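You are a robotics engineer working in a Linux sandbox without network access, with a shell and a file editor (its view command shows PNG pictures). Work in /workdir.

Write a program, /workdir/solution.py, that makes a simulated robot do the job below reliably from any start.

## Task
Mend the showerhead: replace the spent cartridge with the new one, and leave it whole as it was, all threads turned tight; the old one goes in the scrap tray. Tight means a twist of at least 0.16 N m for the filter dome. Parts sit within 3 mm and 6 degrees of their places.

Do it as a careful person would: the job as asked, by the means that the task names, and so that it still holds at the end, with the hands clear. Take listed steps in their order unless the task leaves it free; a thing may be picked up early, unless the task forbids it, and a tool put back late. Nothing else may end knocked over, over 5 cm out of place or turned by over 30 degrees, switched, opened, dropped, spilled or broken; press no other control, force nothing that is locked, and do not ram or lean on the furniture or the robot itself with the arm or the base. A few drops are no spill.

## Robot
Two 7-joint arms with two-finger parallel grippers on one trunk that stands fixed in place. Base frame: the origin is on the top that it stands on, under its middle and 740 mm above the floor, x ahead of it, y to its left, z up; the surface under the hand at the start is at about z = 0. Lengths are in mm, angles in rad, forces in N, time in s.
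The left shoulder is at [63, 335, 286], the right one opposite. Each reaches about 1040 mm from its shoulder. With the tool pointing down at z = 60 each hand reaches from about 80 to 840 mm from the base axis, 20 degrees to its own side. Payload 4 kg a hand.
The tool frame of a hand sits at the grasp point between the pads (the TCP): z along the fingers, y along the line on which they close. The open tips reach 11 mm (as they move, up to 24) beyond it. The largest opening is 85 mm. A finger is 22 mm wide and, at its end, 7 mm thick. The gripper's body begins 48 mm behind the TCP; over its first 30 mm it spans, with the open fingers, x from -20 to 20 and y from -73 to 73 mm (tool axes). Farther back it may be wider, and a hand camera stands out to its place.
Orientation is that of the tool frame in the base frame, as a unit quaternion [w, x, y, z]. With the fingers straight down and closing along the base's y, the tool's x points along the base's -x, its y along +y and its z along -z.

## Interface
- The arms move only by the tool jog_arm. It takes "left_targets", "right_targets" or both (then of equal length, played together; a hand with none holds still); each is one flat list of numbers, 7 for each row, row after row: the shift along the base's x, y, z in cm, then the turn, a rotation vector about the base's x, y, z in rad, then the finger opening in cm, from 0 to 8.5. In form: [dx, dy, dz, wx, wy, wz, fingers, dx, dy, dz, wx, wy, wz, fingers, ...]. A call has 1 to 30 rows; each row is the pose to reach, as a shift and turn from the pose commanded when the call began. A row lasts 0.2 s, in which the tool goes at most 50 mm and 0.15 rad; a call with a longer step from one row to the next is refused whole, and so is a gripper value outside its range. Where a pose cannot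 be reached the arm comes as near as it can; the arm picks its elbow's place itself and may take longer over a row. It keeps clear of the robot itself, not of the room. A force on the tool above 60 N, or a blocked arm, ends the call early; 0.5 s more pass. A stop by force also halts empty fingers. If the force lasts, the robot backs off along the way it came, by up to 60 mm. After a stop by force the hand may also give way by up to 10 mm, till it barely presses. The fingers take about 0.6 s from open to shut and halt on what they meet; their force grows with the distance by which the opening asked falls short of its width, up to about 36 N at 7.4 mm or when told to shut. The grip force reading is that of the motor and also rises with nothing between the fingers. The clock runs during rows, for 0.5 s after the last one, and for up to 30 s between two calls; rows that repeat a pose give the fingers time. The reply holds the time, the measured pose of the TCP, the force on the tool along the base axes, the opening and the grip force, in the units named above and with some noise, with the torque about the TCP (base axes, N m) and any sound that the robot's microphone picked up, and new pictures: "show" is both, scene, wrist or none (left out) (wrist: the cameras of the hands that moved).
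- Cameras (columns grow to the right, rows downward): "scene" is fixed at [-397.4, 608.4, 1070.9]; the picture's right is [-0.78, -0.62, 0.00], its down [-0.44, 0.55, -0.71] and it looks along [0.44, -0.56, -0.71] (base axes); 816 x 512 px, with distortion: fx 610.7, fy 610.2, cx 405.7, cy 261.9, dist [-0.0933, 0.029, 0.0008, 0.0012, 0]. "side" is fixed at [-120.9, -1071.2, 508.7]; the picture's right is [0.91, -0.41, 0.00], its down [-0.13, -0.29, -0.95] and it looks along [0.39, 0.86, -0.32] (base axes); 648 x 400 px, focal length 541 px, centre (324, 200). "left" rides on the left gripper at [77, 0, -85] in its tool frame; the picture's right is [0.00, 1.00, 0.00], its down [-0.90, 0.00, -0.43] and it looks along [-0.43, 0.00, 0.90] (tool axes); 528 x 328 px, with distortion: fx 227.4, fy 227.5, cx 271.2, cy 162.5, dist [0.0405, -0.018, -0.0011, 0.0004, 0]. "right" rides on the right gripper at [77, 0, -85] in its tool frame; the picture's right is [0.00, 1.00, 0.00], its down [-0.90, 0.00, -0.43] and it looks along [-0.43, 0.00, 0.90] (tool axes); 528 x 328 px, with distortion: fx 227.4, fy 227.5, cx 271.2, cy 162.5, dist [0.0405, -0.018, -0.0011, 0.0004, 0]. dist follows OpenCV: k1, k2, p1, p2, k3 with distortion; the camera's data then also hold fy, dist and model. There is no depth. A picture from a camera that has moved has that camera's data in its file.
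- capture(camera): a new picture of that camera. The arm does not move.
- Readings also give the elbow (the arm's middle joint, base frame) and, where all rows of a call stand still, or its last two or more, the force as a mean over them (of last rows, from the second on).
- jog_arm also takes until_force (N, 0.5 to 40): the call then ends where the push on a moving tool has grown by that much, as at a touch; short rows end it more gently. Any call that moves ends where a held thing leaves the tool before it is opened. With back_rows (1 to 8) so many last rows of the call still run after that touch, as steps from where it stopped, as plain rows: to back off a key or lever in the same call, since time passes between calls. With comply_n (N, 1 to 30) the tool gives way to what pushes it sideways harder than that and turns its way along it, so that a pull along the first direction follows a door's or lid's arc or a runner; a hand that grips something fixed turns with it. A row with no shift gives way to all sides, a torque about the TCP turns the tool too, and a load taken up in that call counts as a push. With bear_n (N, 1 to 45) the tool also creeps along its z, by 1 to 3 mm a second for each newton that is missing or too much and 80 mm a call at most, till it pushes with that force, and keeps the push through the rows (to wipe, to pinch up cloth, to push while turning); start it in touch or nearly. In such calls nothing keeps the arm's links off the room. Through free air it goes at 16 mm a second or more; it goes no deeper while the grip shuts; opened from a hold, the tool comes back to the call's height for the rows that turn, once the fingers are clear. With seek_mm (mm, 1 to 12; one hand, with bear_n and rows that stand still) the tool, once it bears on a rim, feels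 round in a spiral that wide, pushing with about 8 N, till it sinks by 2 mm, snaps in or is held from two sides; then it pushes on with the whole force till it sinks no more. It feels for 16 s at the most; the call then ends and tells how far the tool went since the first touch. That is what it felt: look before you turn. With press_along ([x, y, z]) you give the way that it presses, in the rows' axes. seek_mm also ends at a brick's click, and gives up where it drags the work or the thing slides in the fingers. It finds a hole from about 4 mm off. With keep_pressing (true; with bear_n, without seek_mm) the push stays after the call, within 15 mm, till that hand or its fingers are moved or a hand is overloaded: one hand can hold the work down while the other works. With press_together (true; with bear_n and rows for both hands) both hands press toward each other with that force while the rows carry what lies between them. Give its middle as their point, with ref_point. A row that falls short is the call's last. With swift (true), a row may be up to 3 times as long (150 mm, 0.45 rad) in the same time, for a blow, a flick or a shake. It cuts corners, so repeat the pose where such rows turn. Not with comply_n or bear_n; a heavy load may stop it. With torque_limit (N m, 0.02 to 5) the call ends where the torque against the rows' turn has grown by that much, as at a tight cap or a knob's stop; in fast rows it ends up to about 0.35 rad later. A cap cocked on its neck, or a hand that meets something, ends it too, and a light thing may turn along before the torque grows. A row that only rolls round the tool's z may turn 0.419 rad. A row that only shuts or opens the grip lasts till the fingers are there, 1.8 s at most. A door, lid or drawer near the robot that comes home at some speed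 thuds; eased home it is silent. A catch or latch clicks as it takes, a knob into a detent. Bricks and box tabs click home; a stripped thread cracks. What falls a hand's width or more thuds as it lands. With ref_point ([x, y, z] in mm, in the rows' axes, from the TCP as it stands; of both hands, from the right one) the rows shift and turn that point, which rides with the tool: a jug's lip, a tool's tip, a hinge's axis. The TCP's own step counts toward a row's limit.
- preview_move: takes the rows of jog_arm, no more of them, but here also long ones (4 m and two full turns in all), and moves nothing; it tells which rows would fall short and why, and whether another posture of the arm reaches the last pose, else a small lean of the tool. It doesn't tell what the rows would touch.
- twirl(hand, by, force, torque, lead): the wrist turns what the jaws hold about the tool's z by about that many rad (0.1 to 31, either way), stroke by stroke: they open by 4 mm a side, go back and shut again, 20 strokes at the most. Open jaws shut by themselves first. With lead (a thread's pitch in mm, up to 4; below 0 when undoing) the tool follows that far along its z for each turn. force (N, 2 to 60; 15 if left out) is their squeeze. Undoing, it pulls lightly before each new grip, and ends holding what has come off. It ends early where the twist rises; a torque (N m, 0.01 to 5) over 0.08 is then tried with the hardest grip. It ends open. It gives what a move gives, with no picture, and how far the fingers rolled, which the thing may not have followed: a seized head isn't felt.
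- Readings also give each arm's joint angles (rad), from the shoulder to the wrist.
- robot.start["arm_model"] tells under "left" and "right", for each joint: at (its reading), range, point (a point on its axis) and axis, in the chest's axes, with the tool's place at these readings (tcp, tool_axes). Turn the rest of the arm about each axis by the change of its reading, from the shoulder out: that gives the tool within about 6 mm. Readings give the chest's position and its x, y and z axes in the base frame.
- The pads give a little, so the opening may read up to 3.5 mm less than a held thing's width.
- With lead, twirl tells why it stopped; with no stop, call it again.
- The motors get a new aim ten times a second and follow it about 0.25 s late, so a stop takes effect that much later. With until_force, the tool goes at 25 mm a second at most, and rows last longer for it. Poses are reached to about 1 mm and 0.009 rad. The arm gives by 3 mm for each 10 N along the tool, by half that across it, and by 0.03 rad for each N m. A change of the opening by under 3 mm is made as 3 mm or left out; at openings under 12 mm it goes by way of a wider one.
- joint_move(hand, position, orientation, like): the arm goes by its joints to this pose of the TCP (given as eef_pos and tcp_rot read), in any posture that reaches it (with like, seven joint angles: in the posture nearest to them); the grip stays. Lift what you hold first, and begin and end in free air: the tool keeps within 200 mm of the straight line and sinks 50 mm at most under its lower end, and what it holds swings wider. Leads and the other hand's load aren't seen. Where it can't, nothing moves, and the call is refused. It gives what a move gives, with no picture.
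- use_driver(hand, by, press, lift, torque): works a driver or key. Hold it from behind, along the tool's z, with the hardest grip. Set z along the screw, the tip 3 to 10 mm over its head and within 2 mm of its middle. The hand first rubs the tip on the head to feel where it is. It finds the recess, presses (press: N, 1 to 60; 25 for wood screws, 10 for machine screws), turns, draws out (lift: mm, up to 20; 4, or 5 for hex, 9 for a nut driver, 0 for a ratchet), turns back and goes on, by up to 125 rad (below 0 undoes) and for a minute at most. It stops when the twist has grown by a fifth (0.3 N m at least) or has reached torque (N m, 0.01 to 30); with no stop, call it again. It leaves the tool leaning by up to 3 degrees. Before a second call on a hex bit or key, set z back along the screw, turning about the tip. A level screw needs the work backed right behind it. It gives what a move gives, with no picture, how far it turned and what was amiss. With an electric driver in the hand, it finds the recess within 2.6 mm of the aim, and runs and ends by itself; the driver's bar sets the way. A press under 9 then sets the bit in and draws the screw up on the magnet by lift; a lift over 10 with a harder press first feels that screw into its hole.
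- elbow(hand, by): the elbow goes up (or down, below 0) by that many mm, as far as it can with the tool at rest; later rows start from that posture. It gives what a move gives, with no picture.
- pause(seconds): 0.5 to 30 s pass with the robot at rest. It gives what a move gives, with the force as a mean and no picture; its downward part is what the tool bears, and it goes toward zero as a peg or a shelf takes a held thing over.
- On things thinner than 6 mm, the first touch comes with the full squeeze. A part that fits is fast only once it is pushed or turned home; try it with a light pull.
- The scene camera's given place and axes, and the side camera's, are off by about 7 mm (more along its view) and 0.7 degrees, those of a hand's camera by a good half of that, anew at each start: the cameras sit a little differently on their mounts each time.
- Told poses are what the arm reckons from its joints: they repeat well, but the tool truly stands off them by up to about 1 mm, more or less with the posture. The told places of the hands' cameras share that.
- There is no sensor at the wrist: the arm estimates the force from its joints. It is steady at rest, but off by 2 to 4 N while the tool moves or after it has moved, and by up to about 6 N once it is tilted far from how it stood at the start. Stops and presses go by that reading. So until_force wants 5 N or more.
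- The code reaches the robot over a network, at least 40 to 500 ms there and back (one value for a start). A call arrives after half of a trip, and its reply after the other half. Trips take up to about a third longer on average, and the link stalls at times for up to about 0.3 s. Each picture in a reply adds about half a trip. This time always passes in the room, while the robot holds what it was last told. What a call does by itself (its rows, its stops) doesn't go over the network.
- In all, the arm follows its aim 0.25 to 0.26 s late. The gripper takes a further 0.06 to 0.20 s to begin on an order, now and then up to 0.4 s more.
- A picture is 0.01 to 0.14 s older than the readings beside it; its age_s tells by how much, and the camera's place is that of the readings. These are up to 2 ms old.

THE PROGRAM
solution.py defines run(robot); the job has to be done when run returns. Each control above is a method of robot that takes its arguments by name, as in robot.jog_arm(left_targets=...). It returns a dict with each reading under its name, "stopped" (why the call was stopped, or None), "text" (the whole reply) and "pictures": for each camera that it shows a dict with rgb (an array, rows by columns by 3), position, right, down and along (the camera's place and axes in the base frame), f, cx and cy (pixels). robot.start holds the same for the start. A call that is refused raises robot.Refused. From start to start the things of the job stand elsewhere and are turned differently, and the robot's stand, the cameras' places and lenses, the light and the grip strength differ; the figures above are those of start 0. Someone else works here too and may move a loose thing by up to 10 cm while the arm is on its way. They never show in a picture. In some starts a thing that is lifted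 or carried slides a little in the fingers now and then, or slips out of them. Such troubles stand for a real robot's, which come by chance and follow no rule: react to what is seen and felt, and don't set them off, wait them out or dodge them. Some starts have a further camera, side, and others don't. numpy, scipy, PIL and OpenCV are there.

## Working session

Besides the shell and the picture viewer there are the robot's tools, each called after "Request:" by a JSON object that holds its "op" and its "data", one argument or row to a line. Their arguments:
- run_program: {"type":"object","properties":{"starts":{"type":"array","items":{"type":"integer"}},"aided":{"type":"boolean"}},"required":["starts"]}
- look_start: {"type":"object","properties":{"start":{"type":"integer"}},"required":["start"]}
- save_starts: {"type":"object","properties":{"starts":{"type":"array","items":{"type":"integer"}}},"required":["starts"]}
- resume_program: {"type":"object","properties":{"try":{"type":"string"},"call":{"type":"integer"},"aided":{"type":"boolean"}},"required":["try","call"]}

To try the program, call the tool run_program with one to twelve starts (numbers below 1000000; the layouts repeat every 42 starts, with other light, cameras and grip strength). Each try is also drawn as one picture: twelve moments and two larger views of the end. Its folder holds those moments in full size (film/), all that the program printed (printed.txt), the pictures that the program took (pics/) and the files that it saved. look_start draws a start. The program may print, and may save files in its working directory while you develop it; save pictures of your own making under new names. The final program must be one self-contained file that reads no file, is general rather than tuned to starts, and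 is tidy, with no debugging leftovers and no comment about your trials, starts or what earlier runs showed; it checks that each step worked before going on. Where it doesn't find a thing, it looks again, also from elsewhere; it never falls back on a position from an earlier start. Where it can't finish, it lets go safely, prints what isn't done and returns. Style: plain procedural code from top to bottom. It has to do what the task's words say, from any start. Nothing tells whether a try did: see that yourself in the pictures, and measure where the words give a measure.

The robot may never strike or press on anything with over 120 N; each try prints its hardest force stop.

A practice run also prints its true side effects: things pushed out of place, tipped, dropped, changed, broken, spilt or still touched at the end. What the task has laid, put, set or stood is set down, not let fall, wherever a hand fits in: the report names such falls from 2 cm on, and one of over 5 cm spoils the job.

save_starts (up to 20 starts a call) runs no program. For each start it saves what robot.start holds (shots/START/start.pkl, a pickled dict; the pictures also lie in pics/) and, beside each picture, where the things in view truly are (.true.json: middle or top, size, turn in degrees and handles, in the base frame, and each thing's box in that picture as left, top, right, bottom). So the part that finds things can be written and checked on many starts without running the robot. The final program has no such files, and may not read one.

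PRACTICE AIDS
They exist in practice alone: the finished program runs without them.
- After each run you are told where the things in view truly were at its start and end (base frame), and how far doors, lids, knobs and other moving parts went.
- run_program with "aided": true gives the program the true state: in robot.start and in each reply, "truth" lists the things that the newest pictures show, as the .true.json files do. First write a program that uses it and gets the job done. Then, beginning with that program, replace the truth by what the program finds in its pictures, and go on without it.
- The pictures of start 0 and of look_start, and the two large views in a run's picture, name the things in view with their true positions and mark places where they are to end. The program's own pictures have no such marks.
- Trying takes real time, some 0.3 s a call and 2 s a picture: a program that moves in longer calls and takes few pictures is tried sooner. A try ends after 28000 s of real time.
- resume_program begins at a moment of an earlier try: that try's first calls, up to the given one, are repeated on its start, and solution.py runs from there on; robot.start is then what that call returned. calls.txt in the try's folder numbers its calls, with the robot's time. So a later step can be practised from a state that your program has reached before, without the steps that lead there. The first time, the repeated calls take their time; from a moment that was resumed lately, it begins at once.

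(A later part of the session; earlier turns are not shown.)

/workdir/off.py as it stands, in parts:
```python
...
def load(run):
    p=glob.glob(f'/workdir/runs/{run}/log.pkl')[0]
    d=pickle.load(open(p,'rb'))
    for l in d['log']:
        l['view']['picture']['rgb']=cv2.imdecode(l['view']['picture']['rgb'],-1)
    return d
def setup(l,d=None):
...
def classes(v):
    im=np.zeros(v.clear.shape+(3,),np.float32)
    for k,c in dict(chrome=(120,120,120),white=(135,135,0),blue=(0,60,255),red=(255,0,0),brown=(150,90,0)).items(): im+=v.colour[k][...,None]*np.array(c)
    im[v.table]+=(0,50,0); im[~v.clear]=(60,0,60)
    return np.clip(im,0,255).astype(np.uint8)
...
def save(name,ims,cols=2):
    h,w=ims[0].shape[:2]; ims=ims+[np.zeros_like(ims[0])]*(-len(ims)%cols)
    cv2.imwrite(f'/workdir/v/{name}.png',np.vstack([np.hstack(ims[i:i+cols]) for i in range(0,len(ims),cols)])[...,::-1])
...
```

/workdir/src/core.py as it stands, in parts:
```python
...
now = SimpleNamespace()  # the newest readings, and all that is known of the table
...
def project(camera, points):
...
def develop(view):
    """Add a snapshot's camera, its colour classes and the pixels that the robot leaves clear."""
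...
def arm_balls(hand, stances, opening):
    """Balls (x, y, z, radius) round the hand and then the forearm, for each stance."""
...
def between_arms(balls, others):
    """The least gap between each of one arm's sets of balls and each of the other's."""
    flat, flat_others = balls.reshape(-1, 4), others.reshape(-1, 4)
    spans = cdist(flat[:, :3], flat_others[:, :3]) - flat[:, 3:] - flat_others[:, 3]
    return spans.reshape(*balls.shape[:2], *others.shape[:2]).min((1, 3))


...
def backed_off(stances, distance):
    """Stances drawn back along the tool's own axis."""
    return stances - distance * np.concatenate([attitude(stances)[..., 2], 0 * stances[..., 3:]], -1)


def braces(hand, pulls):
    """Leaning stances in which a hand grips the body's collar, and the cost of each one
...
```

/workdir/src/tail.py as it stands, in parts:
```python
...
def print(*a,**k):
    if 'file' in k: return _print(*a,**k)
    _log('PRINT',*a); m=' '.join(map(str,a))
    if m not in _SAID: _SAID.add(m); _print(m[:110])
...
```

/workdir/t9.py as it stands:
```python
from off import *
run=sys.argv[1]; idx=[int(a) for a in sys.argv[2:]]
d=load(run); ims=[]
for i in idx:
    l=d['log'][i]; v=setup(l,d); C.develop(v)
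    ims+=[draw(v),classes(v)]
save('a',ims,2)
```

View /workdir/v/a.png

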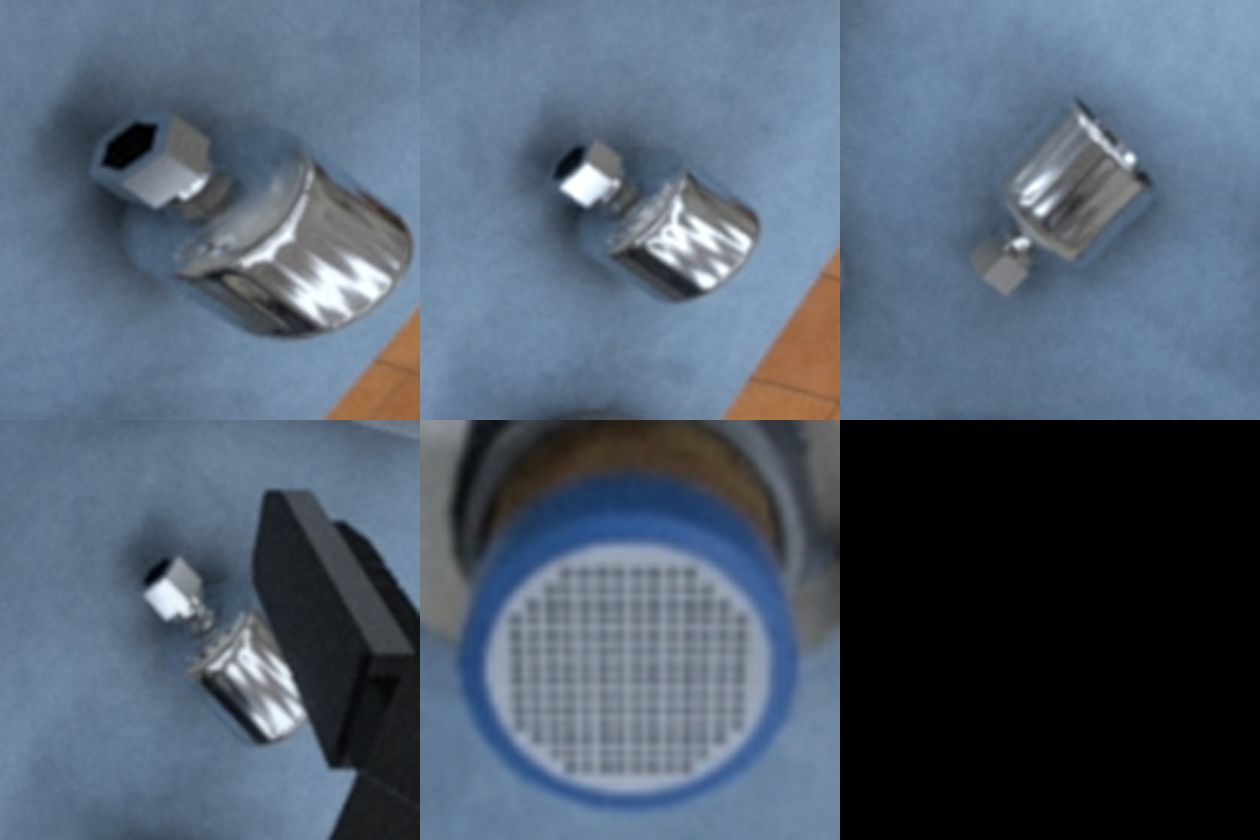

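```bash
cd /workdir && for s in 43 46; do echo == $s; awk '/> plan_move spent/{f=1} /> plan_move cap body/{f=0} f' runs/024_start$s/log.txt | cut -c1-210; done
```

```text
== 43
[ 229.1] > plan_move spent tray
[ 229.1] > park left
[ 234.0]   jog_ l 13  [332.7  429.   359.6    0.35  -0.  ] w 84.8 F [-1.9, 0.4, -0.4] Mz 0.07 
[ 234.0] < park None 0.0s
[ 234.0] < plan_move namespace(hand='right', grasp=array([ 234.47, -353.22,   89.27,   -1.31,    0.3 ]), rise=45, pitch=0, goal='tray', braced=True) 0.5s
[ 234.0] > take spent
[ 237.6]   jog_ r 11  [ 233.7  -353.2   134.5    -1.31    0.3 ] w 63.2 F [-0.3, -0.8, 1.6] Mz 0.1 
[ 237.6] OBS#22 r body body[232.6, -347.4, 31.0, 0.0, 0.0] err[-1.4, 1.6] tilt0 cap[241.0, -33.6, 7.5, 0.0, 0.0] err[1.0, -3.6] tilt0 new[217.0, -165.7, 33.0, 0.0, 0.0] err[1.0, 1.3] tilt0 lost  stack ['spent']
[ 237.6] > shows_seated spent
[ 237.6] < shows_seated True 0.0s
[ 240.4]   jog_ r 7 {'until_force': 10} [ 233.8  -351.5   101.2    -1.31    0.3 ] w 63.2 F [0.5, -1.8, 0.0] Mz -0.13 
[ 241.8]   jog_ r 3 {'until_force': 10} [ 234.1  -351.6    89.2    -1.31    0.3 ] w 63.2 F [0.4, -0.6, 1.0] Mz 0.15 
[ 241.8] OBS#23 r None body[233.0, -346.7, 31.0, 0.0, 0.0] err[-1.0, 2.3] tilt0 cap[240.2, -29.9, 7.5, 0.0, 0.0] err[0.2, 0.1] tilt0 new[216.6, -164.2, 33.0, 0.0, 0.0] err[0.6, 2.8] tilt0 lost  stack ['spent'] 
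[ 244.6]   jog_ r 3  [ 234.3  -351.7    89.6    -1.31    0.3 ] w 40.8 F [0.2, -1.1, 1.2] Mz 0.07 
[ 244.6] > pull_against_brace
[ 249.9]   jog_ l 20  [ 271.   -225.6   164.      0.98    0.86] w 76.0 F [-2.0, 0.9, -0.9] Mz 0.39 
[ 251.3]   jog_ l 3  [ 264.3  -292.     88.5     1.04    0.95] w 76.0 F [-2.0, 1.0, -1.6] Mz 0.63 
[ 254.4]   jog_ l 12 {'until_force': 10} [ 242.   -332.1    54.8     1.05    0.95] w 76.0 F [-2.7, 1.7, -0.8] Mz 0.78 
[ 255.8]   jog_ l 3 {'until_force': 10} [ 236.2  -341.2    47.4     1.05    0.95] w 76.0 F [-2.3, 1.6, -0.7] Mz 0.59 
[ 257.6]   jog_ l 3  [ 237.8  -341.1    48.3     1.06    0.94] w 55.6 F [-0.5, 2.3, 0.0] Mz 0.82 
[ 262.4]   jog_ r 20  [ 234.5  -351.7   149.3    -1.31    0.3 ] w 40.8 F [1.5, 0.2, -0.2] Mz 0.04 
[ 263.9]   jog_ l 3  [ 235.7  -340.5    48.1     1.05    0.94] w 76.4 F [-2.0, 1.9, -1.5] Mz 0.58 
[ 265.7]   jog_ l 5  [ 264.8  -292.     88.      1.05    0.95] w 76.4 F [-2.7, 0.2, -2.1] Mz 0.54 
[ 265.7] > park left
[ 271.1]   jog_ l 18  [332.7  427.9  359.6    0.35  -0.  ] w 76.4 F [-1.0, 0.4, 0.4] Mz 0.16 
[ 271.1] < park None 0.0s
[ 271.1] < pull_against_brace None 0.1s
[ 271.1] < take True 0.4s
[ 271.1] > set_down tray
[ 273.7]   jog_ r 7  [ 217.5  -579.4   118.6    -1.31    0.3 ] w 40.8 F [0.3, 0.8, 0.2] Mz -0.08 
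[ 273.7] OBS#24 r tray tray[216.8, -569.8, 15.0, -1.4, 0.0] err[-1.2, -0.8] tilt0 lost  stack [] 0.2s
[ 276.3]   jog_ r 6 {'until_force': 6} [ 218.2  -573.6    90.3    -1.31    0.3 ] w 40.8 F [1.3, -0.6, 0.0] Mz 0.23 
[ 279.8]   jog_ r 13 {'until_force': 6} [ 217.8  -574.9    65.4    -1.31    0.3 ] w 40.8 F [0.3, -2.1, 1.6] Mz 0.04 stopped in row 13 (right hand): the force on the tool changed by as mu
[ 281.4]   jog_ r 3  [ 217.8  -574.9    65.4    -1.31    0.3 ] w 57.6 F [0.4, -2.1, 1.5] Mz 0.05 
[ 282.7]   jog_ r 3  [ 217.9  -573.9   111.1    -1.31    0.31] w 57.6 F [1.5, 0.4, -2.2] Mz 0.15 
[ 284.5]   jog_ r 3  [ 217.9  -574.1   110.8    -1.31    0.31] w 85.2 F [1.6, 0.2, -2.2] Mz 0.15 
[ 284.5] OBS#25 r spent body[233.0, -342.2, 31.0, 0.0, 0.0] err[1.0, 5.8] tilt0 new[218.1, -159.7, 33.0, 0.0, 0.0] err[2.1, 7.3] tilt0 spent[216.5, -571.4, 37.5, 0.0, 0.0] err[-0.5, 0.6] tilt0 tray[216.8, -569.
[ 284.5] < set_down None 0.6s
[ 284.5] > press_home
[ 284.5] > plan_move new body
[ 284.5] > park right
[ 287.9]   jog_ r 8  [   9.1  -615.7   360.     -1.74   -0.  ] w 85.2 F [2.4, -0.2, 0.3] Mz -0.07 
[ 287.9] < park None 0.0s
[ 287.9] < plan_move namespace(hand='left', grasp=array([ 218.09, -159.66,   58.  ,   -0.79,    0.  ]), rise=45, pitch=0, goal='body', braced=False) 0.0s
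[ 287.9] > take new
[ 294.1]   jog_ l 20  [ 218.4  -158.9   104.1    -0.79   -0.  ] w 63.2 F [-1.1, 0.0, -0.6] Mz -0.13 
[ 294.1] OBS#26 l new new[216.2, -167.9, 33.0, 0.0, 0.0] err[0.2, -0.9] tilt0 lost  stack [] 0.2s
[ 294.1] < take False 0.2s
[ 294.1] > plan_move new body
[ 294.1] < plan_move namespace(hand='left', grasp=array([ 216.16, -167.85,   58.  ,   -0.79,    0.  ]), rise=45, pitch=0, goal='body', braced=False) 0.0s
[ 294.1] > take new
[ 296.4]   jog_ l 1  [ 215.9  -166.9   102.5    -0.79   -0.  ] w 63.2 F [-0.6, 0.3, -0.7] Mz -0.03 
[ 296.4] OBS#27 l new cap[241.0, -31.0, 7.5, 0.0, 0.0] err[1.0, -1.0] tilt0 new[216.0, -168.0, 33.0, 0.0, 0.0] err[-0.0, -1.0] tilt0 lost  stack [] 0.2s
[ 299.2]   jog_ l 7 {'until_force': 10} [ 216.   -168.1    69.6    -0.79   -0.  ] w 63.2 F [-0.9, -0.2, 0.6] Mz 0.04 
[ 300.6]   jog_ l 3 {'until_force': 10} [ 216.1  -168.2    58.     -0.79    0.01] w 63.2 F [-1.7, 0.1, -0.1] Mz 0.15 
[ 300.6] OBS#28 l None new[215.1, -167.4, 33.0, 0.0, 0.0] err[-0.9, -0.4] tilt0 lost  stack [] 0.1s
[ 304.1]   jog_ l 3  [ 216.3  -168.3    58.4    -0.79    0.01] w 40.8 F [-1.8, 0.0, -0.2] Mz 0.11 
[ 305.5]   jog_ l 3  [ 215.5  -168.5    82.6    -0.79    0.01] w 40.8 F [-1.2, -0.2, -0.8] Mz 0.13 
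[ 305.5] < take True 0.3s
[ 305.5] > insert
[ 308.0]   jog_ l 6  [ 232.6  -342.8   146.2    -1.3     0.01] w 40.8 F [-0.3, 0.7, -0.6] Mz -0.01 
[ 308.0] OBS#29 l body body[231.4, -348.3, 31.0, 0.0, 0.0] err[-0.6, -0.3] tilt0 lost  stack [] 0.2s
[ 310.2]   jog_ l 4 {'until_force': 6} [ 231.7  -348.8   133.     -1.31    0.01] w 40.8 F [-1.0, 0.5, 0.0] Mz 0.18 
[ 311.6]   jog_ l 3 {'until_force': 6} [ 232.4  -348.3   124.5    -1.31    0.01] w 40.8 F [-1.4, 0.1, -0.6] Mz 0.04 
[ 314.1]   jog_ l 15 {'until_force': 6} [ 231.8  -348.7   112.4    -1.31    0.01] w 40.8 F [-1.9, 0.8, -3.6] Mz 0.05 stopped in row 6 (left hand): the force on the tool changed by as much
[ 317.3]   jog_ l 12 {'bear_n': 14} [ 231.6  -349.3    86.5    -1.31    0.  ] w 40.8 F [-2.6, 2.9, 7.0] Mz 0.07 
[ 319.3]   jog_ l 3  [ 231.6  -349.3    86.5    -1.31    0.  ] w 57.6 F [-1.0, 0.8, 0.3] Mz 0.06 
[ 320.7]   jog_ l 3  [ 231.3  -348.2   124.     -1.31    0.  ] w 57.6 F [-0.1, 0.5, -0.8] Mz 0.09 
[ 322.2]   jog_ l 3  [ 231.3 -348.3  124.1   -1.3   -0. ] w 85.2 F [-0.1, 0.4, -0.1] Mz 0.03 
[ 322.2] OBS#31 l body body[230.6, -348.0, 31.0, 0.0, 0.0] err[-0.4, 0.0] tilt0 lost  stack ['new'] 0.1s
[ 322.2] > shows_seated new
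[ 322.2] < shows_seated True 0.1s
[ 322.2] < insert None 0.4s
[ 324.1]   jog_ l 1  [ 231.1  -348.    137.7    -1.31   -0.  ] w 85.2 F [-0.1, 0.9, -0.5] Mz 0.03 
[ 324.1] OBS#32 l body body[230.5, -348.1, 31.0, 0.0, 0.0] err[-0.5, -0.1] tilt0 cap[241.0, -30.2, 7.5, 0.0, 0.0] err[1.0, -0.2] tilt0 lost  stack ['new'] 0.1s
[ 324.1] > shows_seated new
[ 324.1] < shows_seated True 0.1s
[ 326.7]   jog_ l 3  [ 231.   -348.1   136.8    -1.31   -0.  ] w 0.0 F [-0.1, 0.9, -0.5] Mz 0.04 
[ 329.4]   jog_ l 8 {'until_force': 6} [ 230.8  -348.    118.3    -1.31   -0.  ] w 0.0 F [-0.9, 1.2, 0.6] Mz 0.03 stopped in row 8 (left hand): the force on the tool changed by as much
[ 332.6]   jog_ l 12 {'bear_n': 25} [ 230.8 -348.4  118.3   -1.3   -0. ] w 0.0 F [-3.3, 10.9, 25.3] Mz 0.1 
[ 333.9]   jog_ l 3  [ 230.  -347.9  143.7   -1.3    0. ] w 0.0 F [-1.2, 1.3, 1.0] Mz 0.13 
[ 333.9] < press_home True 1.3s
== 46
[ 206.3] > plan_move spent tray
[ 206.3] < plan_move namespace(hand='left', grasp=array([187.26, -32.18,  89.27,  -2.36,   0.3 ]), rise=45, pitch=0, goal='tray', braced=True) 1.1s
[ 206.3] > take spent
[ 212.2]   jog_ l 18  [187.3  -31.7  134.3   -2.35   0.3 ] w 63.1 F [-0.3, -2.3, 1.5] Mz 0.01 
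[ 212.2] OBS#23 l body body[190.9, -29.1, 31.0, 0.0, 0.0] err[0.9, 0.9] tilt0 cap[399.9, 290.8, 7.5, 0.0, 0.0] err[-0.1, -0.2] tilt0 tray[171.0, 131.5, 15.0, -1.6, 0.0] err[-1.0, 7.5] tilt0 lost  stack ['spent'
[ 212.2] > shows_seated spent
[ 212.2] < shows_seated True 0.0s
[ 214.6]   jog_ l 7 {'until_force': 10} [188.1  -31.9  101.2   -2.35   0.29] w 63.1 F [-0.5, -0.2, -0.4] Mz -0.11 
[ 215.8]   jog_ l 3 {'until_force': 10} [188.2  -32.1   89.6   -2.36   0.3 ] w 63.1 F [-0.5, -0.1, 3.0] Mz -0.14 
[ 215.8] OBS#24 l None body[191.4, -29.0, 31.0, 0.0, 0.0] err[1.4, 1.0] tilt0 cap[401.4, 296.1, 7.5, 0.0, 0.0] err[1.4, 5.1] tilt0 lost  stack ['spent'] 0.1s
[ 217.6]   jog_ l 3  [187.8  -31.8   89.9   -2.36   0.3 ] w 40.7 F [-1.6, 0.4, 3.7] Mz -0.19 
[ 217.6] > pull_against_brace
[ 217.6]   preview failed right [194.23 -24.05  48.57   1.05   0.8 ]
[ 217.6] PRINT the other hand finds no way to the body
[ 217.6] > recover
[ 220.2]   paus l 0 {'seconds': 1.5} [187.8  -31.8   89.9   -2.36   0.3 ] w 40.7 F [-1.5, 0.1, 3.7] Mz -0.19 
[ 221.6]   jog_ l 3  [187.8  -31.8   89.8   -2.36   0.3 ] w 60.8 F [-1.4, 0.3, 3.5] Mz -0.21 
[ 222.8]   jog_ l 3  [188.3  -31.7  175.4   -2.36   0.3 ] w 60.8 F [-1.0, 0.5, -1.5] Mz -0.15 
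[ 222.8] < recover None 0.0s
[ 222.8] > plan_move spent tray
[ 222.8] < plan_move namespace(hand='left', grasp=array([187.7 , -35.36,  89.51,  -2.09,   0.55]), rise=45, pitch=0, goal='tray', braced=True) 0.7s
[ 222.8] > take spent
[ 225.1]   jog_ l 4  [187.   -35.3  133.9   -2.1    0.55] w 63.5 F [-2.0, 0.1, 2.4] Mz -0.21 
[ 225.1] OBS#25 l body body[191.1, -29.0, 31.0, 0.0, 0.0] err[1.1, 1.0] tilt0 cap[401.4, 296.1, 7.5, 0.0, 0.0] err[1.4, 5.1] tilt0 tray[171.8, 130.0, 15.0, -1.6, 0.0] err[-0.2, 6.0] tilt0 lost  stack ['spent'] 
[ 225.1] > shows_seated spent
[ 225.1] < shows_seated True 0.0s
[ 227.5]   jog_ l 7 {'until_force': 10} [187.4  -35.2  101.8   -2.09   0.55] w 63.5 F [-0.4, -1.5, 1.0] Mz 0.04 
[ 228.6]   jog_ l 3 {'until_force': 10} [187.7  -35.3   89.    -2.1    0.55] w 63.5 F [-3.2, -0.3, 2.0] Mz -0.13 
[ 228.6] OBS#26 l None body[191.5, -28.8, 31.0, 0.0, 0.0] err[1.5, 1.2] tilt0 cap[400.7, 296.1, 7.5, 0.0, 0.0] err[0.7, 5.1] tilt0 tray[171.8, 130.8, 15.0, -1.6, 0.0] err[-0.2, 6.8] tilt0 lost  stack ['spent'] 
[ 231.0]   jog_ l 3  [187.6  -35.5   89.5   -2.1    0.55] w 40.3 F [-3.7, 2.1, 3.3] Mz -0.11 
[ 231.0] > pull_against_brace
[ 231.0]   preview failed right [194.42 -23.85  48.57   1.05   0.8 ]
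[ 231.0] PRINT the other hand finds no way to the body
[ 231.0] > recover
[ 233.7]   paus l 0 {'seconds': 1.5} [187.7  -35.6   89.5   -2.1    0.55] w 40.3 F [-3.5, 2.1, 3.1] Mz -0.1 
[ 235.2]   jog_ l 3  [187.7  -35.6   89.5   -2.1    0.55] w 60.4 F [-2.1, 0.4, 2.1] Mz -0.13 
[ 236.4]   jog_ l 3  [188.   -35.7  174.8   -2.1    0.55] w 60.4 F [-1.2, 1.8, 0.4] Mz -0.38 
[ 236.4] < recover None 0.0s
[ 236.4] > plan_move spent tray
[ 236.4] < plan_move namespace(hand='left', grasp=array([187.55, -29.89,  89.27,  -2.88,   0.3 ]), rise=45, pitch=0, goal='tray', braced=True) 0.8s
[ 236.4] > take spent
[ 239.4]   jog_ l 7  [186.9  -30.3  133.6   -2.88   0.3 ] w 63.1 F [-1.9, -1.1, 1.4] Mz -0.12 
[ 239.4] OBS#27 l body body[191.3, -30.1, 31.0, 0.0, 0.0] err[1.3, -0.1] tilt0 tray[170.2, 129.2, 15.0, -1.6, 0.0] err[-1.8, 5.2] tilt0 lost  stack ['spent'] 0.2s
[ 239.4] > shows_seated spent
[ 239.4] < shows_seated True 0.0s
[ 241.7]   jog_ l 7 {'until_force': 10} [187.3  -30.5  101.4   -2.88   0.3 ] w 63.1 F [-1.8, -0.1, 3.3] Mz -0.07 
[ 242.9]   jog_ l 3 {'until_force': 10} [187.7  -31.4   89.3   -2.88   0.3 ] w 63.1 F [-0.4, 0.2, 1.9] Mz -0.02 
[ 242.9] OBS#28 l None body[191.4, -29.9, 31.0, 0.0, 0.0] err[1.4, 0.1] tilt0 tray[170.2, 130.8, 15.0, -1.6, 0.0] err[-1.8, 6.8] tilt0 lost  stack ['spent'] 0.1s
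[ 244.7]   jog_ l 3  [187.7  -31.3   89.5   -2.88   0.29] w 40.3 F [-0.5, 2.2, 2.0] Mz -0.14 
[ 244.7] > pull_against_brace
[ 244.7] PRINT the other hand finds no way to the body
[ 244.7] > recover
[ 247.0]   paus l 0 {'seconds': 1.5} [187.7  -31.3   89.5   -2.88   0.29] w 40.3 F [-0.5, 2.2, 1.7] Mz -0.15 
[ 248.4]   jog_ l 3  [187.7  -31.3   89.5   -2.88   0.29] w 60.4 F [-0.6, 2.3, 1.7] Mz -0.16 
[ 249.6]   jog_ l 3  [187.7  -31.2  174.6   -2.88   0.3 ] w 60.4 F [1.3, 0.4, -0.1] Mz -0.08 
[ 249.6] < recover None 0.0s
[ 249.6] > plan_move spent tray
[ 249.6] < plan_move namespace(hand='left', grasp=array([188.51, -32.78,  89.27,  -2.36,   0.3 ]), rise=45, pitch=0, goal='tray', braced=True) 0.8s
[ 249.6] > take spent
[ 252.2]   jog_ l 5  [188.3  -33.1  133.4   -2.36   0.3 ] w 63.1 F [-0.7, -0.1, 3.0] Mz -0.06 
[ 252.2] OBS#29 l body body[191.4, -29.4, 31.0, 0.0, 0.0] err[1.4, 0.6] tilt0 cap[399.9, 293.1, 7.5, 0.0, 0.0] err[-0.1, 2.1] tilt0 tray[171.0, 130.0, 15.0, -1.6, 0.0] err[-1.0, 6.0] tilt0 lost  stack ['spent']
[ 252.2] > shows_seated spent
[ 252.2] < shows_seated True 0.0s
[ 254.5]   jog_ l 7 {'until_force': 10} [189.1  -32.4  101.6   -2.36   0.3 ] w 63.1 F [-1.3, 0.9, 2.5] Mz -0.04 
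[ 255.7]   jog_ l 3 {'until_force': 10} [188.5  -32.    89.5   -2.36   0.3 ] w 63.1 F [-0.6, 0.9, 2.2] Mz -0.14 
[ 255.7] OBS#30 l None body[191.4, -29.4, 31.0, 0.0, 0.0] err[1.4, 0.6] tilt0 cap[399.2, 293.1, 7.5, 0.0, 0.0] err[-0.8, 2.1] tilt0 lost  stack ['spent'] 0.1s
[ 258.0]   jog_ l 3  [188.4  -31.8   89.7   -2.36   0.3 ] w 40.7 F [-0.6, 1.2, 2.5] Mz -0.13 
[ 258.0] > pull_against_brace
[ 258.0]   preview failed right [194.26 -24.42  48.57   1.05   0.8 ]
[ 258.0] PRINT the other hand finds no way to the body
[ 258.0] > recover
[ 260.8]   paus l 0 {'seconds': 1.5} [188.4  -31.8   89.7   -2.36   0.3 ] w 40.7 F [-0.9, 1.1, 2.7] Mz -0.15 
[ 262.4]   jog_ l 3  [188.4  -31.8   89.7   -2.36   0.3 ] w 60.8 F [-0.8, 1.0, 2.3] Mz -0.13 
[ 263.6]   jog_ l 3  [188.   -31.9  175.5   -2.36   0.29] w 60.8 F [0.4, -0.1, 1.3] Mz -0.08 
[ 263.6] < recover None 0.0s
[ 263.6] > plan_move spent tray
[ 263.6] < plan_move namespace(hand='left', grasp=array([187.81, -31.46,  89.27,   0.52,  -0.3 ]), rise=45, pitch=0, goal='tray', braced=True) 0.8s
[ 263.6] > take spent
[ 269.2]   jog_ l 20  [187.5  -31.8  164.     0.18  -0.22] w 63.5 F [-1.6, -1.6, 2.4] Mz -0.02 
[ 270.4]   jog_ l 3  [188.1  -31.6  133.3    0.53  -0.3 ] w 63.5 F [1.0, 0.3, 1.9] Mz -0.06 
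[ 270.4] OBS#31 l body body[190.6, -29.7, 31.0, 0.0, 0.0] err[0.6, 0.3] tilt0 tray[172.5, 125.5, 15.0, -1.6, 0.0] err[0.5, 1.5] tilt0 lost  stack ['spent'] 0.2s
[ 270.4] > shows_seated spent
[ 270.4] < shows_seated True 0.1s
[ 272.7]   jog_ l 7 {'until_force': 10} [187.2  -31.7  101.2    0.52  -0.3 ] w 63.5 F [-2.1, 0.2, 2.6] Mz -0.07 
[ 273.9]   jog_ l 3 {'until_force': 10} [186.9  -31.9   89.9    0.52  -0.31] w 63.5 F [-1.3, -0.6, 1.0] Mz -0.05 
[ 273.9] OBS#32 l None body[190.7, -29.8, 31.0, 0.0, 0.0] err[0.7, 0.2] tilt0 tray[172.5, 127.0, 15.0, -1.6, 0.0] err[0.5, 3.0] tilt0 lost  stack ['spent'] 0.1s
[ 276.2]   jog_ l 3  [186.8  -31.8   89.9    0.52  -0.3 ] w 40.7 F [-0.8, -0.6, 0.6] Mz -0.03 
[ 276.2] > pull_against_brace
[ 276.2] PRINT the other hand finds no way to the body
[ 276.2] > recover
[ 278.8]   paus l 0 {'seconds': 1.5} [186.8  -31.8   89.9    0.52  -0.3 ] w 40.7 F [-0.8, -0.5, 0.7] Mz -0.02 
[ 280.2]   jog_ l 3  [186.8  -31.8   89.9    0.52  -0.3 ] w 60.4 F [-0.8, -0.5, 0.7] Mz -0.04 
[ 281.3]   jog_ l 3  [186.5  -31.5  175.     0.52  -0.3 ] w 60.4 F [-1.1, -0.6, -0.8] Mz -0.16 
[ 281.3] < recover None 0.0s
[ 281.3] > plan_move spent tray
[ 281.3] < plan_move namespace(hand='left', grasp=array([187.  , -36.1 ,  89.51,  -2.09,   0.55]), rise=45, pitch=0, goal='tray', braced=True) 0.9s
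[ 281.3] > take spent
[ 287.1]   jog_ l 20  [187.2  -35.6  156.3   -1.89   0.48] w 63.5 F [-0.3, -0.3, 0.4] Mz -0.02 
[ 288.1]   jog_ l 2  [187.2  -36.9  134.5   -2.1    0.55] w 63.5 F [-0.6, -1.5, 1.7] Mz -0.03 
[ 288.1] OBS#33 l body body[191.5, -28.8, 31.0, 0.0, 0.0] err[1.5, 1.2] tilt0 cap[400.7, 296.1, 7.5, 0.0, 0.0] err[0.7, 5.1] tilt0 tray[171.8, 130.8, 15.0, -1.6, 0.0] err[-0.2, 6.8] tilt0 lost  stack ['spent'] 
[ 288.1] > shows_seated spent
[ 288.1] < shows_seated True 0.0s
[ 290.6]   jog_ l 7 {'until_force': 10} [187.8  -34.5  101.4   -2.09   0.54] w 63.5 F [-1.9, -0.7, 0.6] Mz -0.11 
[ 291.8]   jog_ l 3 {'until_force': 10} [187.6  -34.7   89.6   -2.09   0.55] w 63.5 F [0.0, 0.2, 1.5] Mz -0.05 
[ 291.8] OBS#34 l None body[191.5, -28.8, 31.0, 0.0, 0.0] err[1.5, 1.2] tilt0 cap[402.2, 295.3, 7.5, 0.0, 0.0] err[2.2, 4.3] tilt0 tray[171.8, 130.8, 15.0, -1.6, 0.0] err[-0.2, 6.8] tilt0 lost  stack ['spent'] 
[ 293.7]   jog_ l 3  [187.6  -35.    89.9   -2.09   0.55] w 40.3 F [-1.6, 3.4, 1.8] Mz -0.1 
[ 293.7] > pull_against_brace
[ 293.7]   preview failed right [194.36 -23.8   48.57   1.05   0.8 ]
[ 293.7] PRINT the other hand finds no way to the body
[ 293.7] > recover
[ 296.4]   paus l 0 {'seconds': 1.5} [187.7  -35.1   89.9   -2.09   0.55] w 40.3 F [-1.5, 3.4, 1.7] Mz -0.1 
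[ 298.0]   jog_ l 3  [187.7  -35.1   89.8   -2.09   0.55] w 60.4 F [-0.6, 1.6, 1.4] Mz -0.13 
[ 299.2]   jog_ l 3  [187.7  -35.8  174.9   -2.1    0.55] w 60.4 F [-1.4, -0.7, -0.5] Mz -0.17 
[ 299.2] < recover None 0.0s
[ 299.2] > plan_move spent tray
[ 299.2] < plan_move namespace(hand='left', grasp=array([185.16, -32.43,  89.51,  -2.62,   0.55]), rise=45, pitch=0, goal='tray', braced=True) 1.0s
[ 299.2] > take spent
[ 302.0]   jog_ l 5  [184.9  -31.7  133.8   -2.62   0.56] w 63.1 F [0.2, 1.0, 2.5] Mz -0.16 
[ 302.0] OBS#35 l body body[191.5, -29.7, 31.0, 0.0, 0.0] err[1.5, 0.3] tilt0 tray[170.2, 130.8, 15.0, -1.6, 0.0] err[-1.8, 6.8] tilt0 lost  stack ['spent'] 0.2s
[ 302.0] > shows_seated spent
[ 302.0] < shows_seated True 0.0s
[ 304.4]   jog_ l 7 {'until_force': 10} [185.3  -33.2  101.9   -2.62   0.55] w 63.1 F [0.2, 0.6, 2.4] Mz -0.09 
[ 305.6]   jog_ l 3 {'until_force': 10} [185.4  -34.1   89.7   -2.62   0.55] w 63.1 F [-2.7, 1.6, 2.2] Mz -0.25 
[ 305.6] OBS#36 l None body[191.4, -29.2, 31.0, 0.0, 0.0] err[1.4, 0.8] tilt0 tray[170.2, 130.0, 15.0, -1.6, 0.0] err[-1.8, 6.0] tilt0 lost  stack ['spent'] 0.1s
[ 307.9]   jog_ l 3  [185.5  -33.6   89.7   -2.62   0.55] w 40.7 F [-0.7, 1.2, 0.7] Mz -0.16 
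[ 307.9] > pull_against_brace
[ 307.9] PRINT the other hand finds no way to the body
[ 307.9] > recover
[ 310.3]   paus l 0 {'seconds': 1.5} [185.5  -33.6   89.7   -2.62   0.55] w 40.7 F [-0.7, 1.2, 0.7] Mz -0.14 
[ 311.9]   jog_ l 3  [185.5  -33.7   89.7   -2.62   0.55] w 60.8 F [-1.1, 0.7, 0.3] Mz -0.18 
[ 313.1]   jog_ l 3  [185.3  -33.6  174.8   -2.62   0.55] w 60.8 F [-1.0, -0.5, 1.8] Mz -0.11 
[ 313.1] < recover None 0.0s
[ 313.1] > plan_move spent tray
[ 313.1] < plan_move namespace(hand='left', grasp=array([184.32, -36.29,  88.22,  -2.36,   0.8 ]), rise=45, pitch=0, goal='tray', braced=True) 1.2s
[ 313.1] > take spent
[ 315.8]   jog_ l 4  [183.9  -35.6  132.5   -2.36   0.8 ] w 63.5 F [-0.9, 1.2, 0.8] Mz -0.16 
[ 315.8] OBS#37 l body body[189.2, -31.4, 31.0, 0.0, 0.0] err[-0.8, -1.4] tilt0 cap[403.7, 296.1, 7.5, 0.0, 0.0] err[3.7, 5.1] tilt0 tray[170.2, 130.0, 15.0, -1.6, 0.0] err[-1.8, 6.0] tilt0 lost  stack ['spent'
[ 315.8] > shows_seated spent
[ 315.8] < shows_seated True 0.0s
[ 318.2]   jog_ l 7 {'until_force': 10} [182.3  -39.4  100.4   -2.36   0.8 ] w 63.5 F [-1.2, 1.4, 3.8] Mz -0.19 
[ 319.4]   jog_ l 3 {'until_force': 10} [182.3  -38.4   88.    -2.35   0.8 ] w 63.5 F [-1.9, -1.3, 1.3] Mz -0.1 
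[ 319.4] OBS#38 l None body[191.7, -28.6, 31.0, 0.0, 0.0] err[1.7, 1.4] tilt0 tray[171.0, 132.2, 15.0, -1.6, 0.0] err[-1.0, 8.2] tilt0 lost  stack ['spent'] 0.2s
[ 321.3]   jog_ l 3  [182.3  -38.5   88.4   -2.35   0.8 ] w 40.7 F [-2.5, -0.8, 2.0] Mz -0.15 
[ 321.3] > pull_against_brace
[ 326.5]   jog_ r 20  [206.   -76.1  253.1    0.75   0.7 ] w 76.4 F [-0.8, 0.9, 0.5] Mz 0.11 
[ 328.2]   jog_ r 6  [219.9   20.3   97.9    1.05   0.8 ] w 76.4 F [0.4, 1.8, -1.1] Mz -0.02 
[ 331.2]   jog_ r 12 {'until_force': 10} [199.3  -16.8   56.7    1.04   0.8 ] w 76.4 F [-1.2, 2.2, -0.5] Mz 0.29 
[ 332.4]   jog_ r 3 {'until_force': 10} [193.7  -23.3   48.5    1.05   0.8 ] w 76.4 F [-2.0, 2.0, -0.8] Mz 0.32 
[ 334.0]   jog_ r 3  [194.2  -23.4   48.6    1.05   0.8 ] w 55.9 F [-1.8, 1.4, -1.0] Mz 0.28 
[ 338.6]   jog_ l 20  [181.7  -38.6  147.7   -2.35   0.8 ] w 40.7 F [0.0, 1.7, -1.4] Mz -0.31 
[ 340.0]   jog_ r 3  [194.2  -23.3   48.6    1.05   0.8 ] w 76.8 F [-1.8, 1.6, -1.1] Mz 0.25 
[ 341.6]   jog_ r 5  [219.5   20.1   97.9    1.05   0.79] w 76.8 F [-2.0, 0.8, -0.6] Mz 0.27 
[ 341.6] > park right
[ 346.7]   jog_ r 20  [ 140.7  -508.8   321.     -1.04    0.12] w 76.8 F [-0.3, 1.1, -1.6] Mz 0.06 
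[ 348.1]   jog_ r 3  [ 110.4 -616.1  360.3   -1.4   -0. ] w 76.8 F [1.2, 2.4, 1.4] Mz 0.02 
[ 348.1] < park None 0.3s
[ 348.1] < pull_against_brace None 0.6s
[ 348.1] < take True 1.1s
[ 348.1] > set_down tray
[ 353.4]   jog_ l 20  [169.   128.4  167.5    0.19   0.79] w 40.7 F [0.6, 0.1, -3.8] Mz -0.08 
[ 354.8]   jog_ l 4  [179.1  137.2  119.4    0.52   0.8 ] w 40.7 F [1.3, -0.5, -0.8] Mz -0.13 
[ 354.8] OBS#39 l tray body[190.9, -33.6, 31.0, 0.0, 0.0] err[0.9, -3.6] tilt0 dome[29.0, -105.0, 41.5, 0.0, 0.0] err[-11.0, 66.0] tilt0 new[164.8, -213.9, 33.0, 0.0, 0.0] err[3.8, 3.1] tilt0 lost  stack [] 0.4
[ 357.3]   jog_ l 7 {'until_force': 6} [179.9  137.    89.1    0.52   0.8 ] w 40.7 F [1.4, -0.6, -0.9] Mz -0.09 
[ 360.4]   jog_ l 13 {'until_force': 6} [179.1  136.9   65.     0.52   0.79] w 40.7 F [1.3, 0.8, -2.0] Mz -0.15 stopped in row 13 (left hand): the force on the tool changed by as muc
[ 362.0]   jog_ l 3  [179.6  137.1   64.9    0.53   0.79] w 56.6 F [2.3, 0.3, -1.8] Mz -0.2 
[ 363.2]   jog_ l 3  [178.7  136.8  110.5    0.52   0.79] w 56.6 F [1.8, -0.5, -2.1] Mz -0.23 
[ 364.8]   jog_ l 3  [178.6  136.8  110.3    0.52   0.79] w 85.1 F [1.3, -0.2, -2.0] Mz -0.17 
[ 364.8] OBS#40 l spent body[190.7, -35.1, 31.0, 0.0, 0.0] err[0.7, -5.1] tilt0 new[163.3, -221.4, 33.0, 0.0, 0.0] err[2.3, -4.4] tilt0 spent[171.6, 132.7, 37.5, 0.0, 0.0] err[0.6, 0.7] tilt0 tray[171.0, 126.2,
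[ 364.8] < set_down None 1.5s
[ 364.8] > press_home
[ 364.8] > plan_move new body
[ 364.8] < plan_move namespace(hand='left', grasp=array([ 163.27, -221.4 ,   58.  ,   -1.05,    0.  ]), rise=45, pitch=0, goal='body', braced=False) 0.2s
[ 364.8] > take new
[ 369.7]   jog_ l 15  [ 163.5  -220.9   102.6    -1.05    0.  ] w 63.1 F [-1.2, -1.1, -1.4] Mz -0.03 
[ 369.7] OBS#41 l new new[161.7, -216.0, 33.0, 0.0, 0.0] err[0.7, 1.0] tilt0 lost  stack [] 0.2s
[ 372.1]   jog_ l 7 {'until_force': 10} [ 162.   -215.7    69.7    -1.04   -0.  ] w 63.1 F [-0.3, 0.3, 1.8] Mz 0.07 
[ 373.2]   jog_ l 3 {'until_force': 10} [ 161.3  -216.4    57.5    -1.05    0.  ] w 63.1 F [0.0, -0.8, 2.4] Mz 0.09 
[ 373.2] OBS#42 l None new[161.7, -215.6, 33.0, 0.0, 0.0] err[0.7, 1.4] tilt0 lost  stack [] 0.1s
[ 375.6]   jog_ l 3  [ 161.3  -216.6    59.2    -1.05    0.  ] w 40.3 F [0.1, -1.0, 4.1] Mz 0.03 
[ 376.7]   jog_ l 3  [ 161.5  -216.3    82.8    -1.05    0.  ] w 40.3 F [0.2, -0.2, -2.9] Mz -0.22 
[ 376.7] < take True 0.6s
[ 376.7] > insert
[ 378.9]   jog_ l 7  [191.   -35.8  148.    -1.31   0.  ] w 40.3 F [0.7, -0.3, -1.8] Mz -0.15 
[ 378.9] OBS#43 l body body[190.7, -28.7, 31.0, 0.0, 0.0] err[0.7, 1.3] tilt0 dome[30.5, -169.5, 28.0, -2.6, 1.6] err[-9.5, 1.5] tilt0 spent[170.1, 133.6, 37.5, 0.0, 0.0] err[-0.9, 1.6] tilt0 lost  stack [] 0.5
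[ 380.8]   jog_ l 4 {'until_force': 6} [190.8  -28.5  133.    -1.31   0.  ] w 40.3 F [0.6, -0.5, 0.6] Mz -0.04 
[ 381.8]   jog_ l 2 {'until_force': 6} [189.8  -29.6  125.5   -1.31   0.  ] w 40.3 F [0.1, 1.8, 0.6] Mz -0.06 
[ 383.7]   jog_ l 15 {'until_force': 6} [190.5  -29.5  116.    -1.31   0.  ] w 40.3 F [-1.3, 0.8, -2.2] Mz 0.03 stopped in row 6 (left hand): the force on the tool changed by as much
[ 386.7]   jog_ l 12 {'bear_n': 14} [190.5  -29.6  100.4   -1.31  -0.  ] w 40.3 F [-2.1, -0.2, 7.3] Mz 0.04 
[ 388.7]   jog_ l 3  [190.4  -29.6  100.4   -1.31   0.  ] w 57.8 F [-0.9, -0.7, 2.2] Mz 0.06 
[ 389.9]   jog_ l 3  [190.8  -29.1  142.4   -1.31   0.  ] w 57.8 F [-0.5, 0.1, -0.8] Mz -0.1 
[ 391.5]   jog_ l 3  [190.8  -29.1  142.3   -1.31   0.  ] w 85.1 F [-0.5, 0.1, -0.7] Mz -0.09 
[ 391.5] OBS#45 l body body[191.0, -28.8, 31.0, 0.0, 0.0] err[1.0, 1.2] tilt0 spent[170.4, 133.0, 37.5, 0.0, 0.0] err[-0.6, 1.0] tilt0 tray[173.2, 131.5, 15.0, -1.6, 0.0] err[1.2, 7.5] tilt0 lost  stack ['new']
[ 391.5] > shows_seated new
[ 391.5] < shows_seated True 0.1s
[ 391.5] < insert None 1.0s
[ 392.9]   jog_ l 1  [190.7  -28.7  148.6   -1.31   0.  ] w 85.1 F [-1.9, 0.1, -0.2] Mz -0.14 
[ 392.9] OBS#46 l body body[190.9, -28.9, 31.0, 0.0, 0.0] err[0.9, 1.1] tilt0 spent[170.1, 132.9, 37.5, 0.0, 0.0] err[-0.9, 0.9] tilt0 tray[173.2, 131.5, 15.0, -1.6, 0.0] err[1.2, 7.5] tilt0 lost  stack ['new']
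[ 392.9] > shows_seated new
[ 392.9] < shows_seated True 0.1s
[ 395.4]   jog_ l 3  [190.7  -28.8  148.4   -1.31   0.  ] w 0.0 F [-1.8, 0.1, -0.3] Mz -0.12 
[ 397.5]   jog_ l 12 {'until_force': 6} [191.2  -29.   130.5   -1.31   0.  ] w 0.0 F [-0.1, 0.5, 3.6] Mz 0.11 stopped in row 8 (left hand): the force on the tool changed by as much
[ 400.5]   jog_ l 12 {'bear_n': 25} [191.2  -29.3  117.5   -1.31  -0.  ] w 0.0 F [-0.4, 8.0, 25.8] Mz 0.06 
[ 401.7]   jog_ l 3  [190.9  -28.7  152.9   -1.31  -0.  ] w 0.0 F [-0.6, 0.6, -3.4] Mz -0.2 
[ 401.7] < press_home True 2.2s
```

```bash
cd /workdir
cat > t11.py <<'E'
from off import *
# crops of the dome wherever truth lists it loose
ims=[]
for run in sys.argv[1:]:
    d=load(run); last=None
    for i,l in enumerate(d['log']):
        t=l['truth'].get('dome')
        if not t or 'wanted' not in l or 'dome' in l['state']['stack'] or (l['state']['held'] and l['state']['held'].name=='dome'): continue
        v=setup(l,d); C.develop(v)
        if last is not None and np.allclose(last,v.tool[0],atol=25): continue
        last=v.tool[0]
        c=C.project(v.camera,np.array(t['centre'],float)); dist=np.linalg.norm(t['centre']-v.camera.position); r=int(60*227/dist)
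        c=c.astype(int)
        pair=[]
        for im in (v.picture['rgb'],classes(v)):
            im=cv2.copyMakeBorder(im,200,200,200,200,0)[c[1]+200-r:c[1]+200+r,c[0]+200-r:c[0]+200+r]
            pair.append(cv2.resize(im,(110,110),interpolation=cv2.INTER_CUBIC))
        im=np.hstack(pair); cv2.putText(im,f'{run[9:]}#{i} {dist:.0f}',(2,10),0,.35,(255,255,255)); ims.append(im)
print(len(ims)); save('a',ims[:42],6)
E
python t11.py 024_start43 024_start44 024_start46 024_start48 022_start49 021_start52
```

```text
Traceback (most recent call last):
  File "/workdir/t11.py", line 17, in <module>
    pair.append(cv2.resize(im,(110,110),interpolation=cv2.INTER_CUBIC))
                ~~~~~~~~~~^^^^^^^^^^^^^^^^^^^^^^^^^^^^^^^^^^^^^^^^^^^^
cv2.error: OpenCV(4.12.0) /io/opencv/modules/imgproc/src/resize.cpp:4208: error: (-215:Assertion failed) !ssize.empty() in function 'resize'
```

View /workdir/v/a.png

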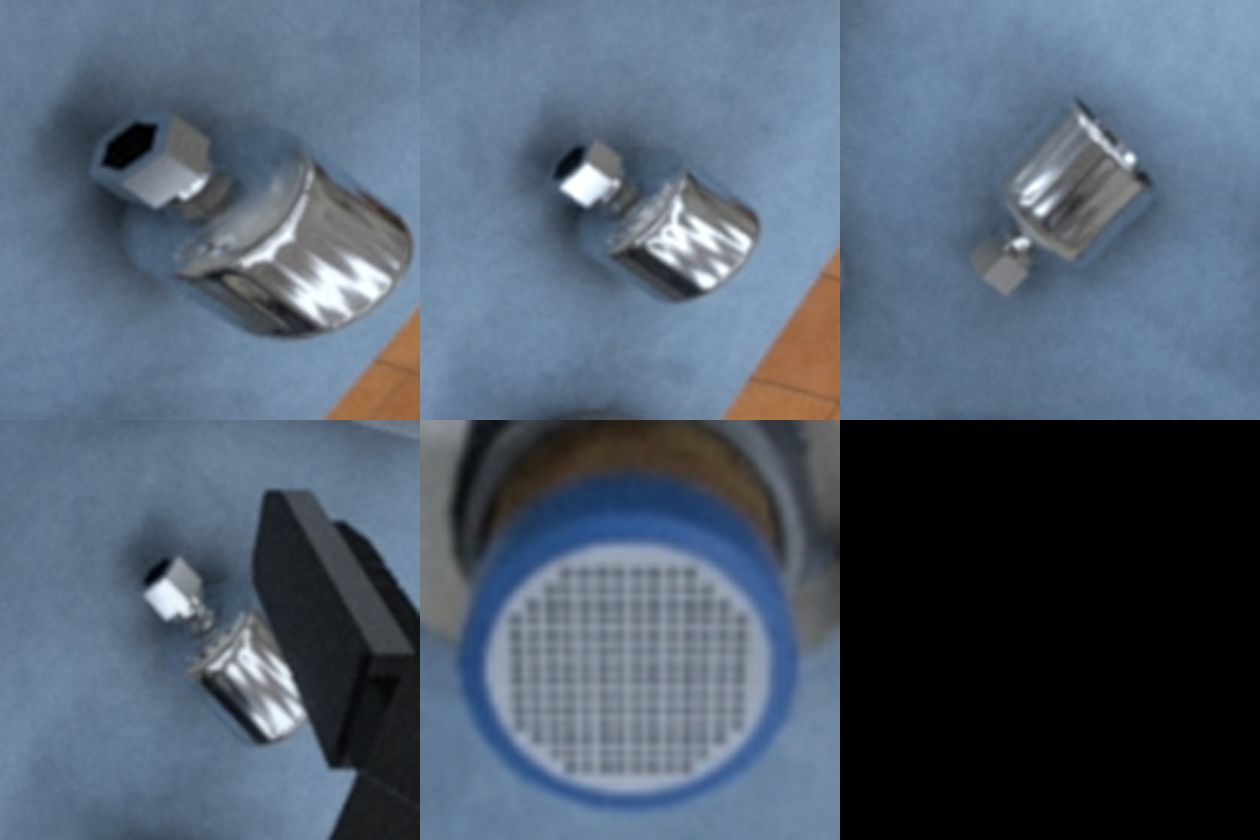

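```bash
cd /workdir && sed -i 's/        c=c.astype(int)/        c=c.astype(int)\n        if not (0<c[0]<528 and 0<c[1]<328) or not v.clear[c[1],c[0]]: continue/' t11.py && python t11.py 024_start43 024_start44 024_start46 024_start48 022_start49 021_start52
```

```text
34
```

View /workdir/v/a.png

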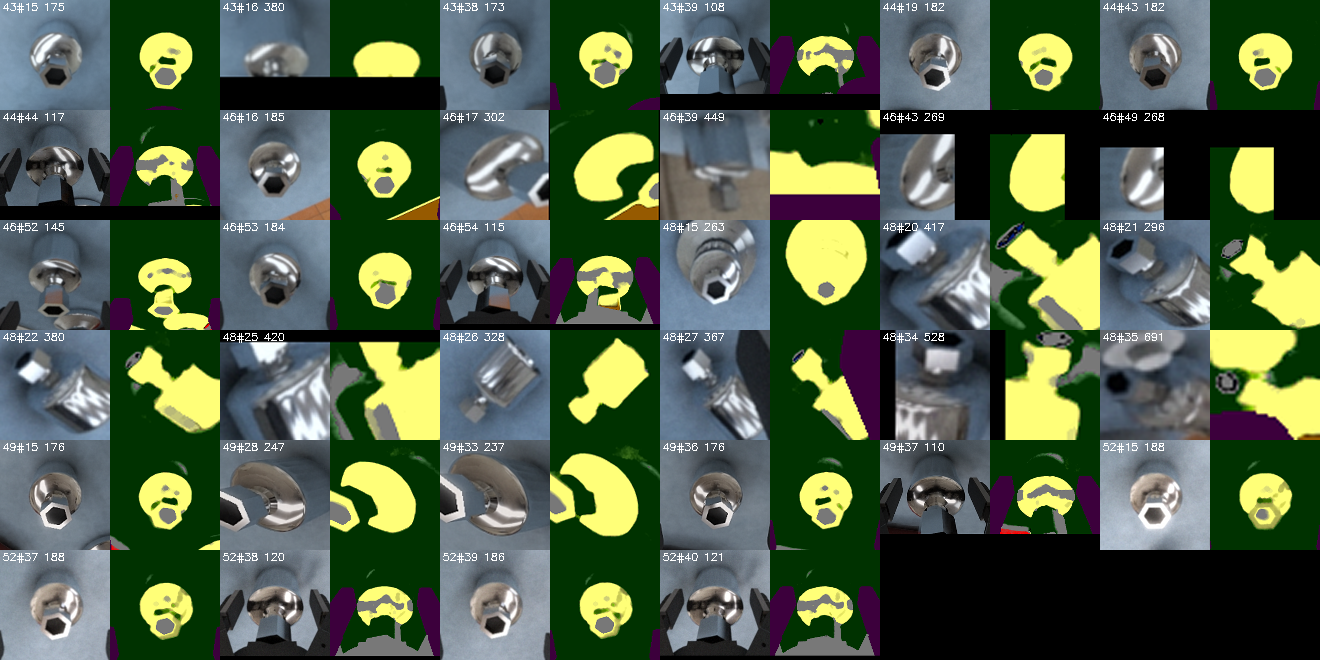

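```bash
cd /workdir && grep -n -i 'preview' runs/024_start46/calls.txt | sed -n '1,3p' | cut -c1-300; ls runs/024_start46; cat > t12.py <<'E'
from off import *
d=load('024_start46'); setup(d['log'][24],d)
b=np.array([[194.23,-24.05,48.57,1.05,0.8]])
for p in [[187.8,-31.8,89.9,-2.36,0.3],[187.6,-35.5,89.5,-2.1,0.55],[182.3,-38.5,88.4,-2.35,0.8],[187.7,-31.3,89.5,-2.88,0.29],[186.8,-31.8,89.9,0.52,-0.3]]:
    A=C.arm_balls('left',np.array([p]),41)
    print(p,[C.between_arms(C.arm_balls('right',C.backed_off(b,k),76),A)[0,0].round() for k in (0,35,70)])
    now.tried=[]
    st,co=C.braces('right',np.array([p]))
    print('   ',[(st[i][3:].round(2).tolist(),co[i,0].round(1)) for i in np.argsort(co[:,0])[:np.isfinite(co).sum()]][:6])
E
python t12.py
```

```text
15:15 29.2 s preview_move
30:30 57.1 s preview_move
31:31 57.2 s preview_move
calls.txt
film
film.png
log.pkl
log.txt
pics
printed.txt
solution.py
[187.8, -31.8, 89.9, -2.36, 0.3] [np.float64(9.0), np.float64(10.0), np.float64(11.0)]
    [([1.05, 0.8], np.float64(4.5)), ([1.05, 0.95], np.float64(6.6))]
[187.6, -35.5, 89.5, -2.1, 0.55] [np.float64(14.0), np.float64(13.0), np.float64(32.0)]
    [([1.05, 0.8], np.float64(4.0)), ([1.05, 0.95], np.float64(6.4))]
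[182.3, -38.5, 88.4, -2.35, 0.8] [np.float64(13.0), np.float64(14.0), np.float64(34.0)]
    [([1.05, 0.8], np.float64(4.0)), ([1.31, 0.8], np.float64(4.7)), ([1.05, 0.95], np.float64(6.5))]
[187.7, -31.3, 89.5, -2.88, 0.29] [np.float64(7.0), np.float64(13.0), np.float64(18.0)]
    [([1.05, 0.95], np.float64(7.0))]
[186.8, -31.8, 89.9, 0.52, -0.3] [np.float64(9.0), np.float64(10.0), np.float64(17.0)]
    [([1.05, 0.8], np.float64(4.9)), ([1.05, 0.95], np.float64(6.8))]
```

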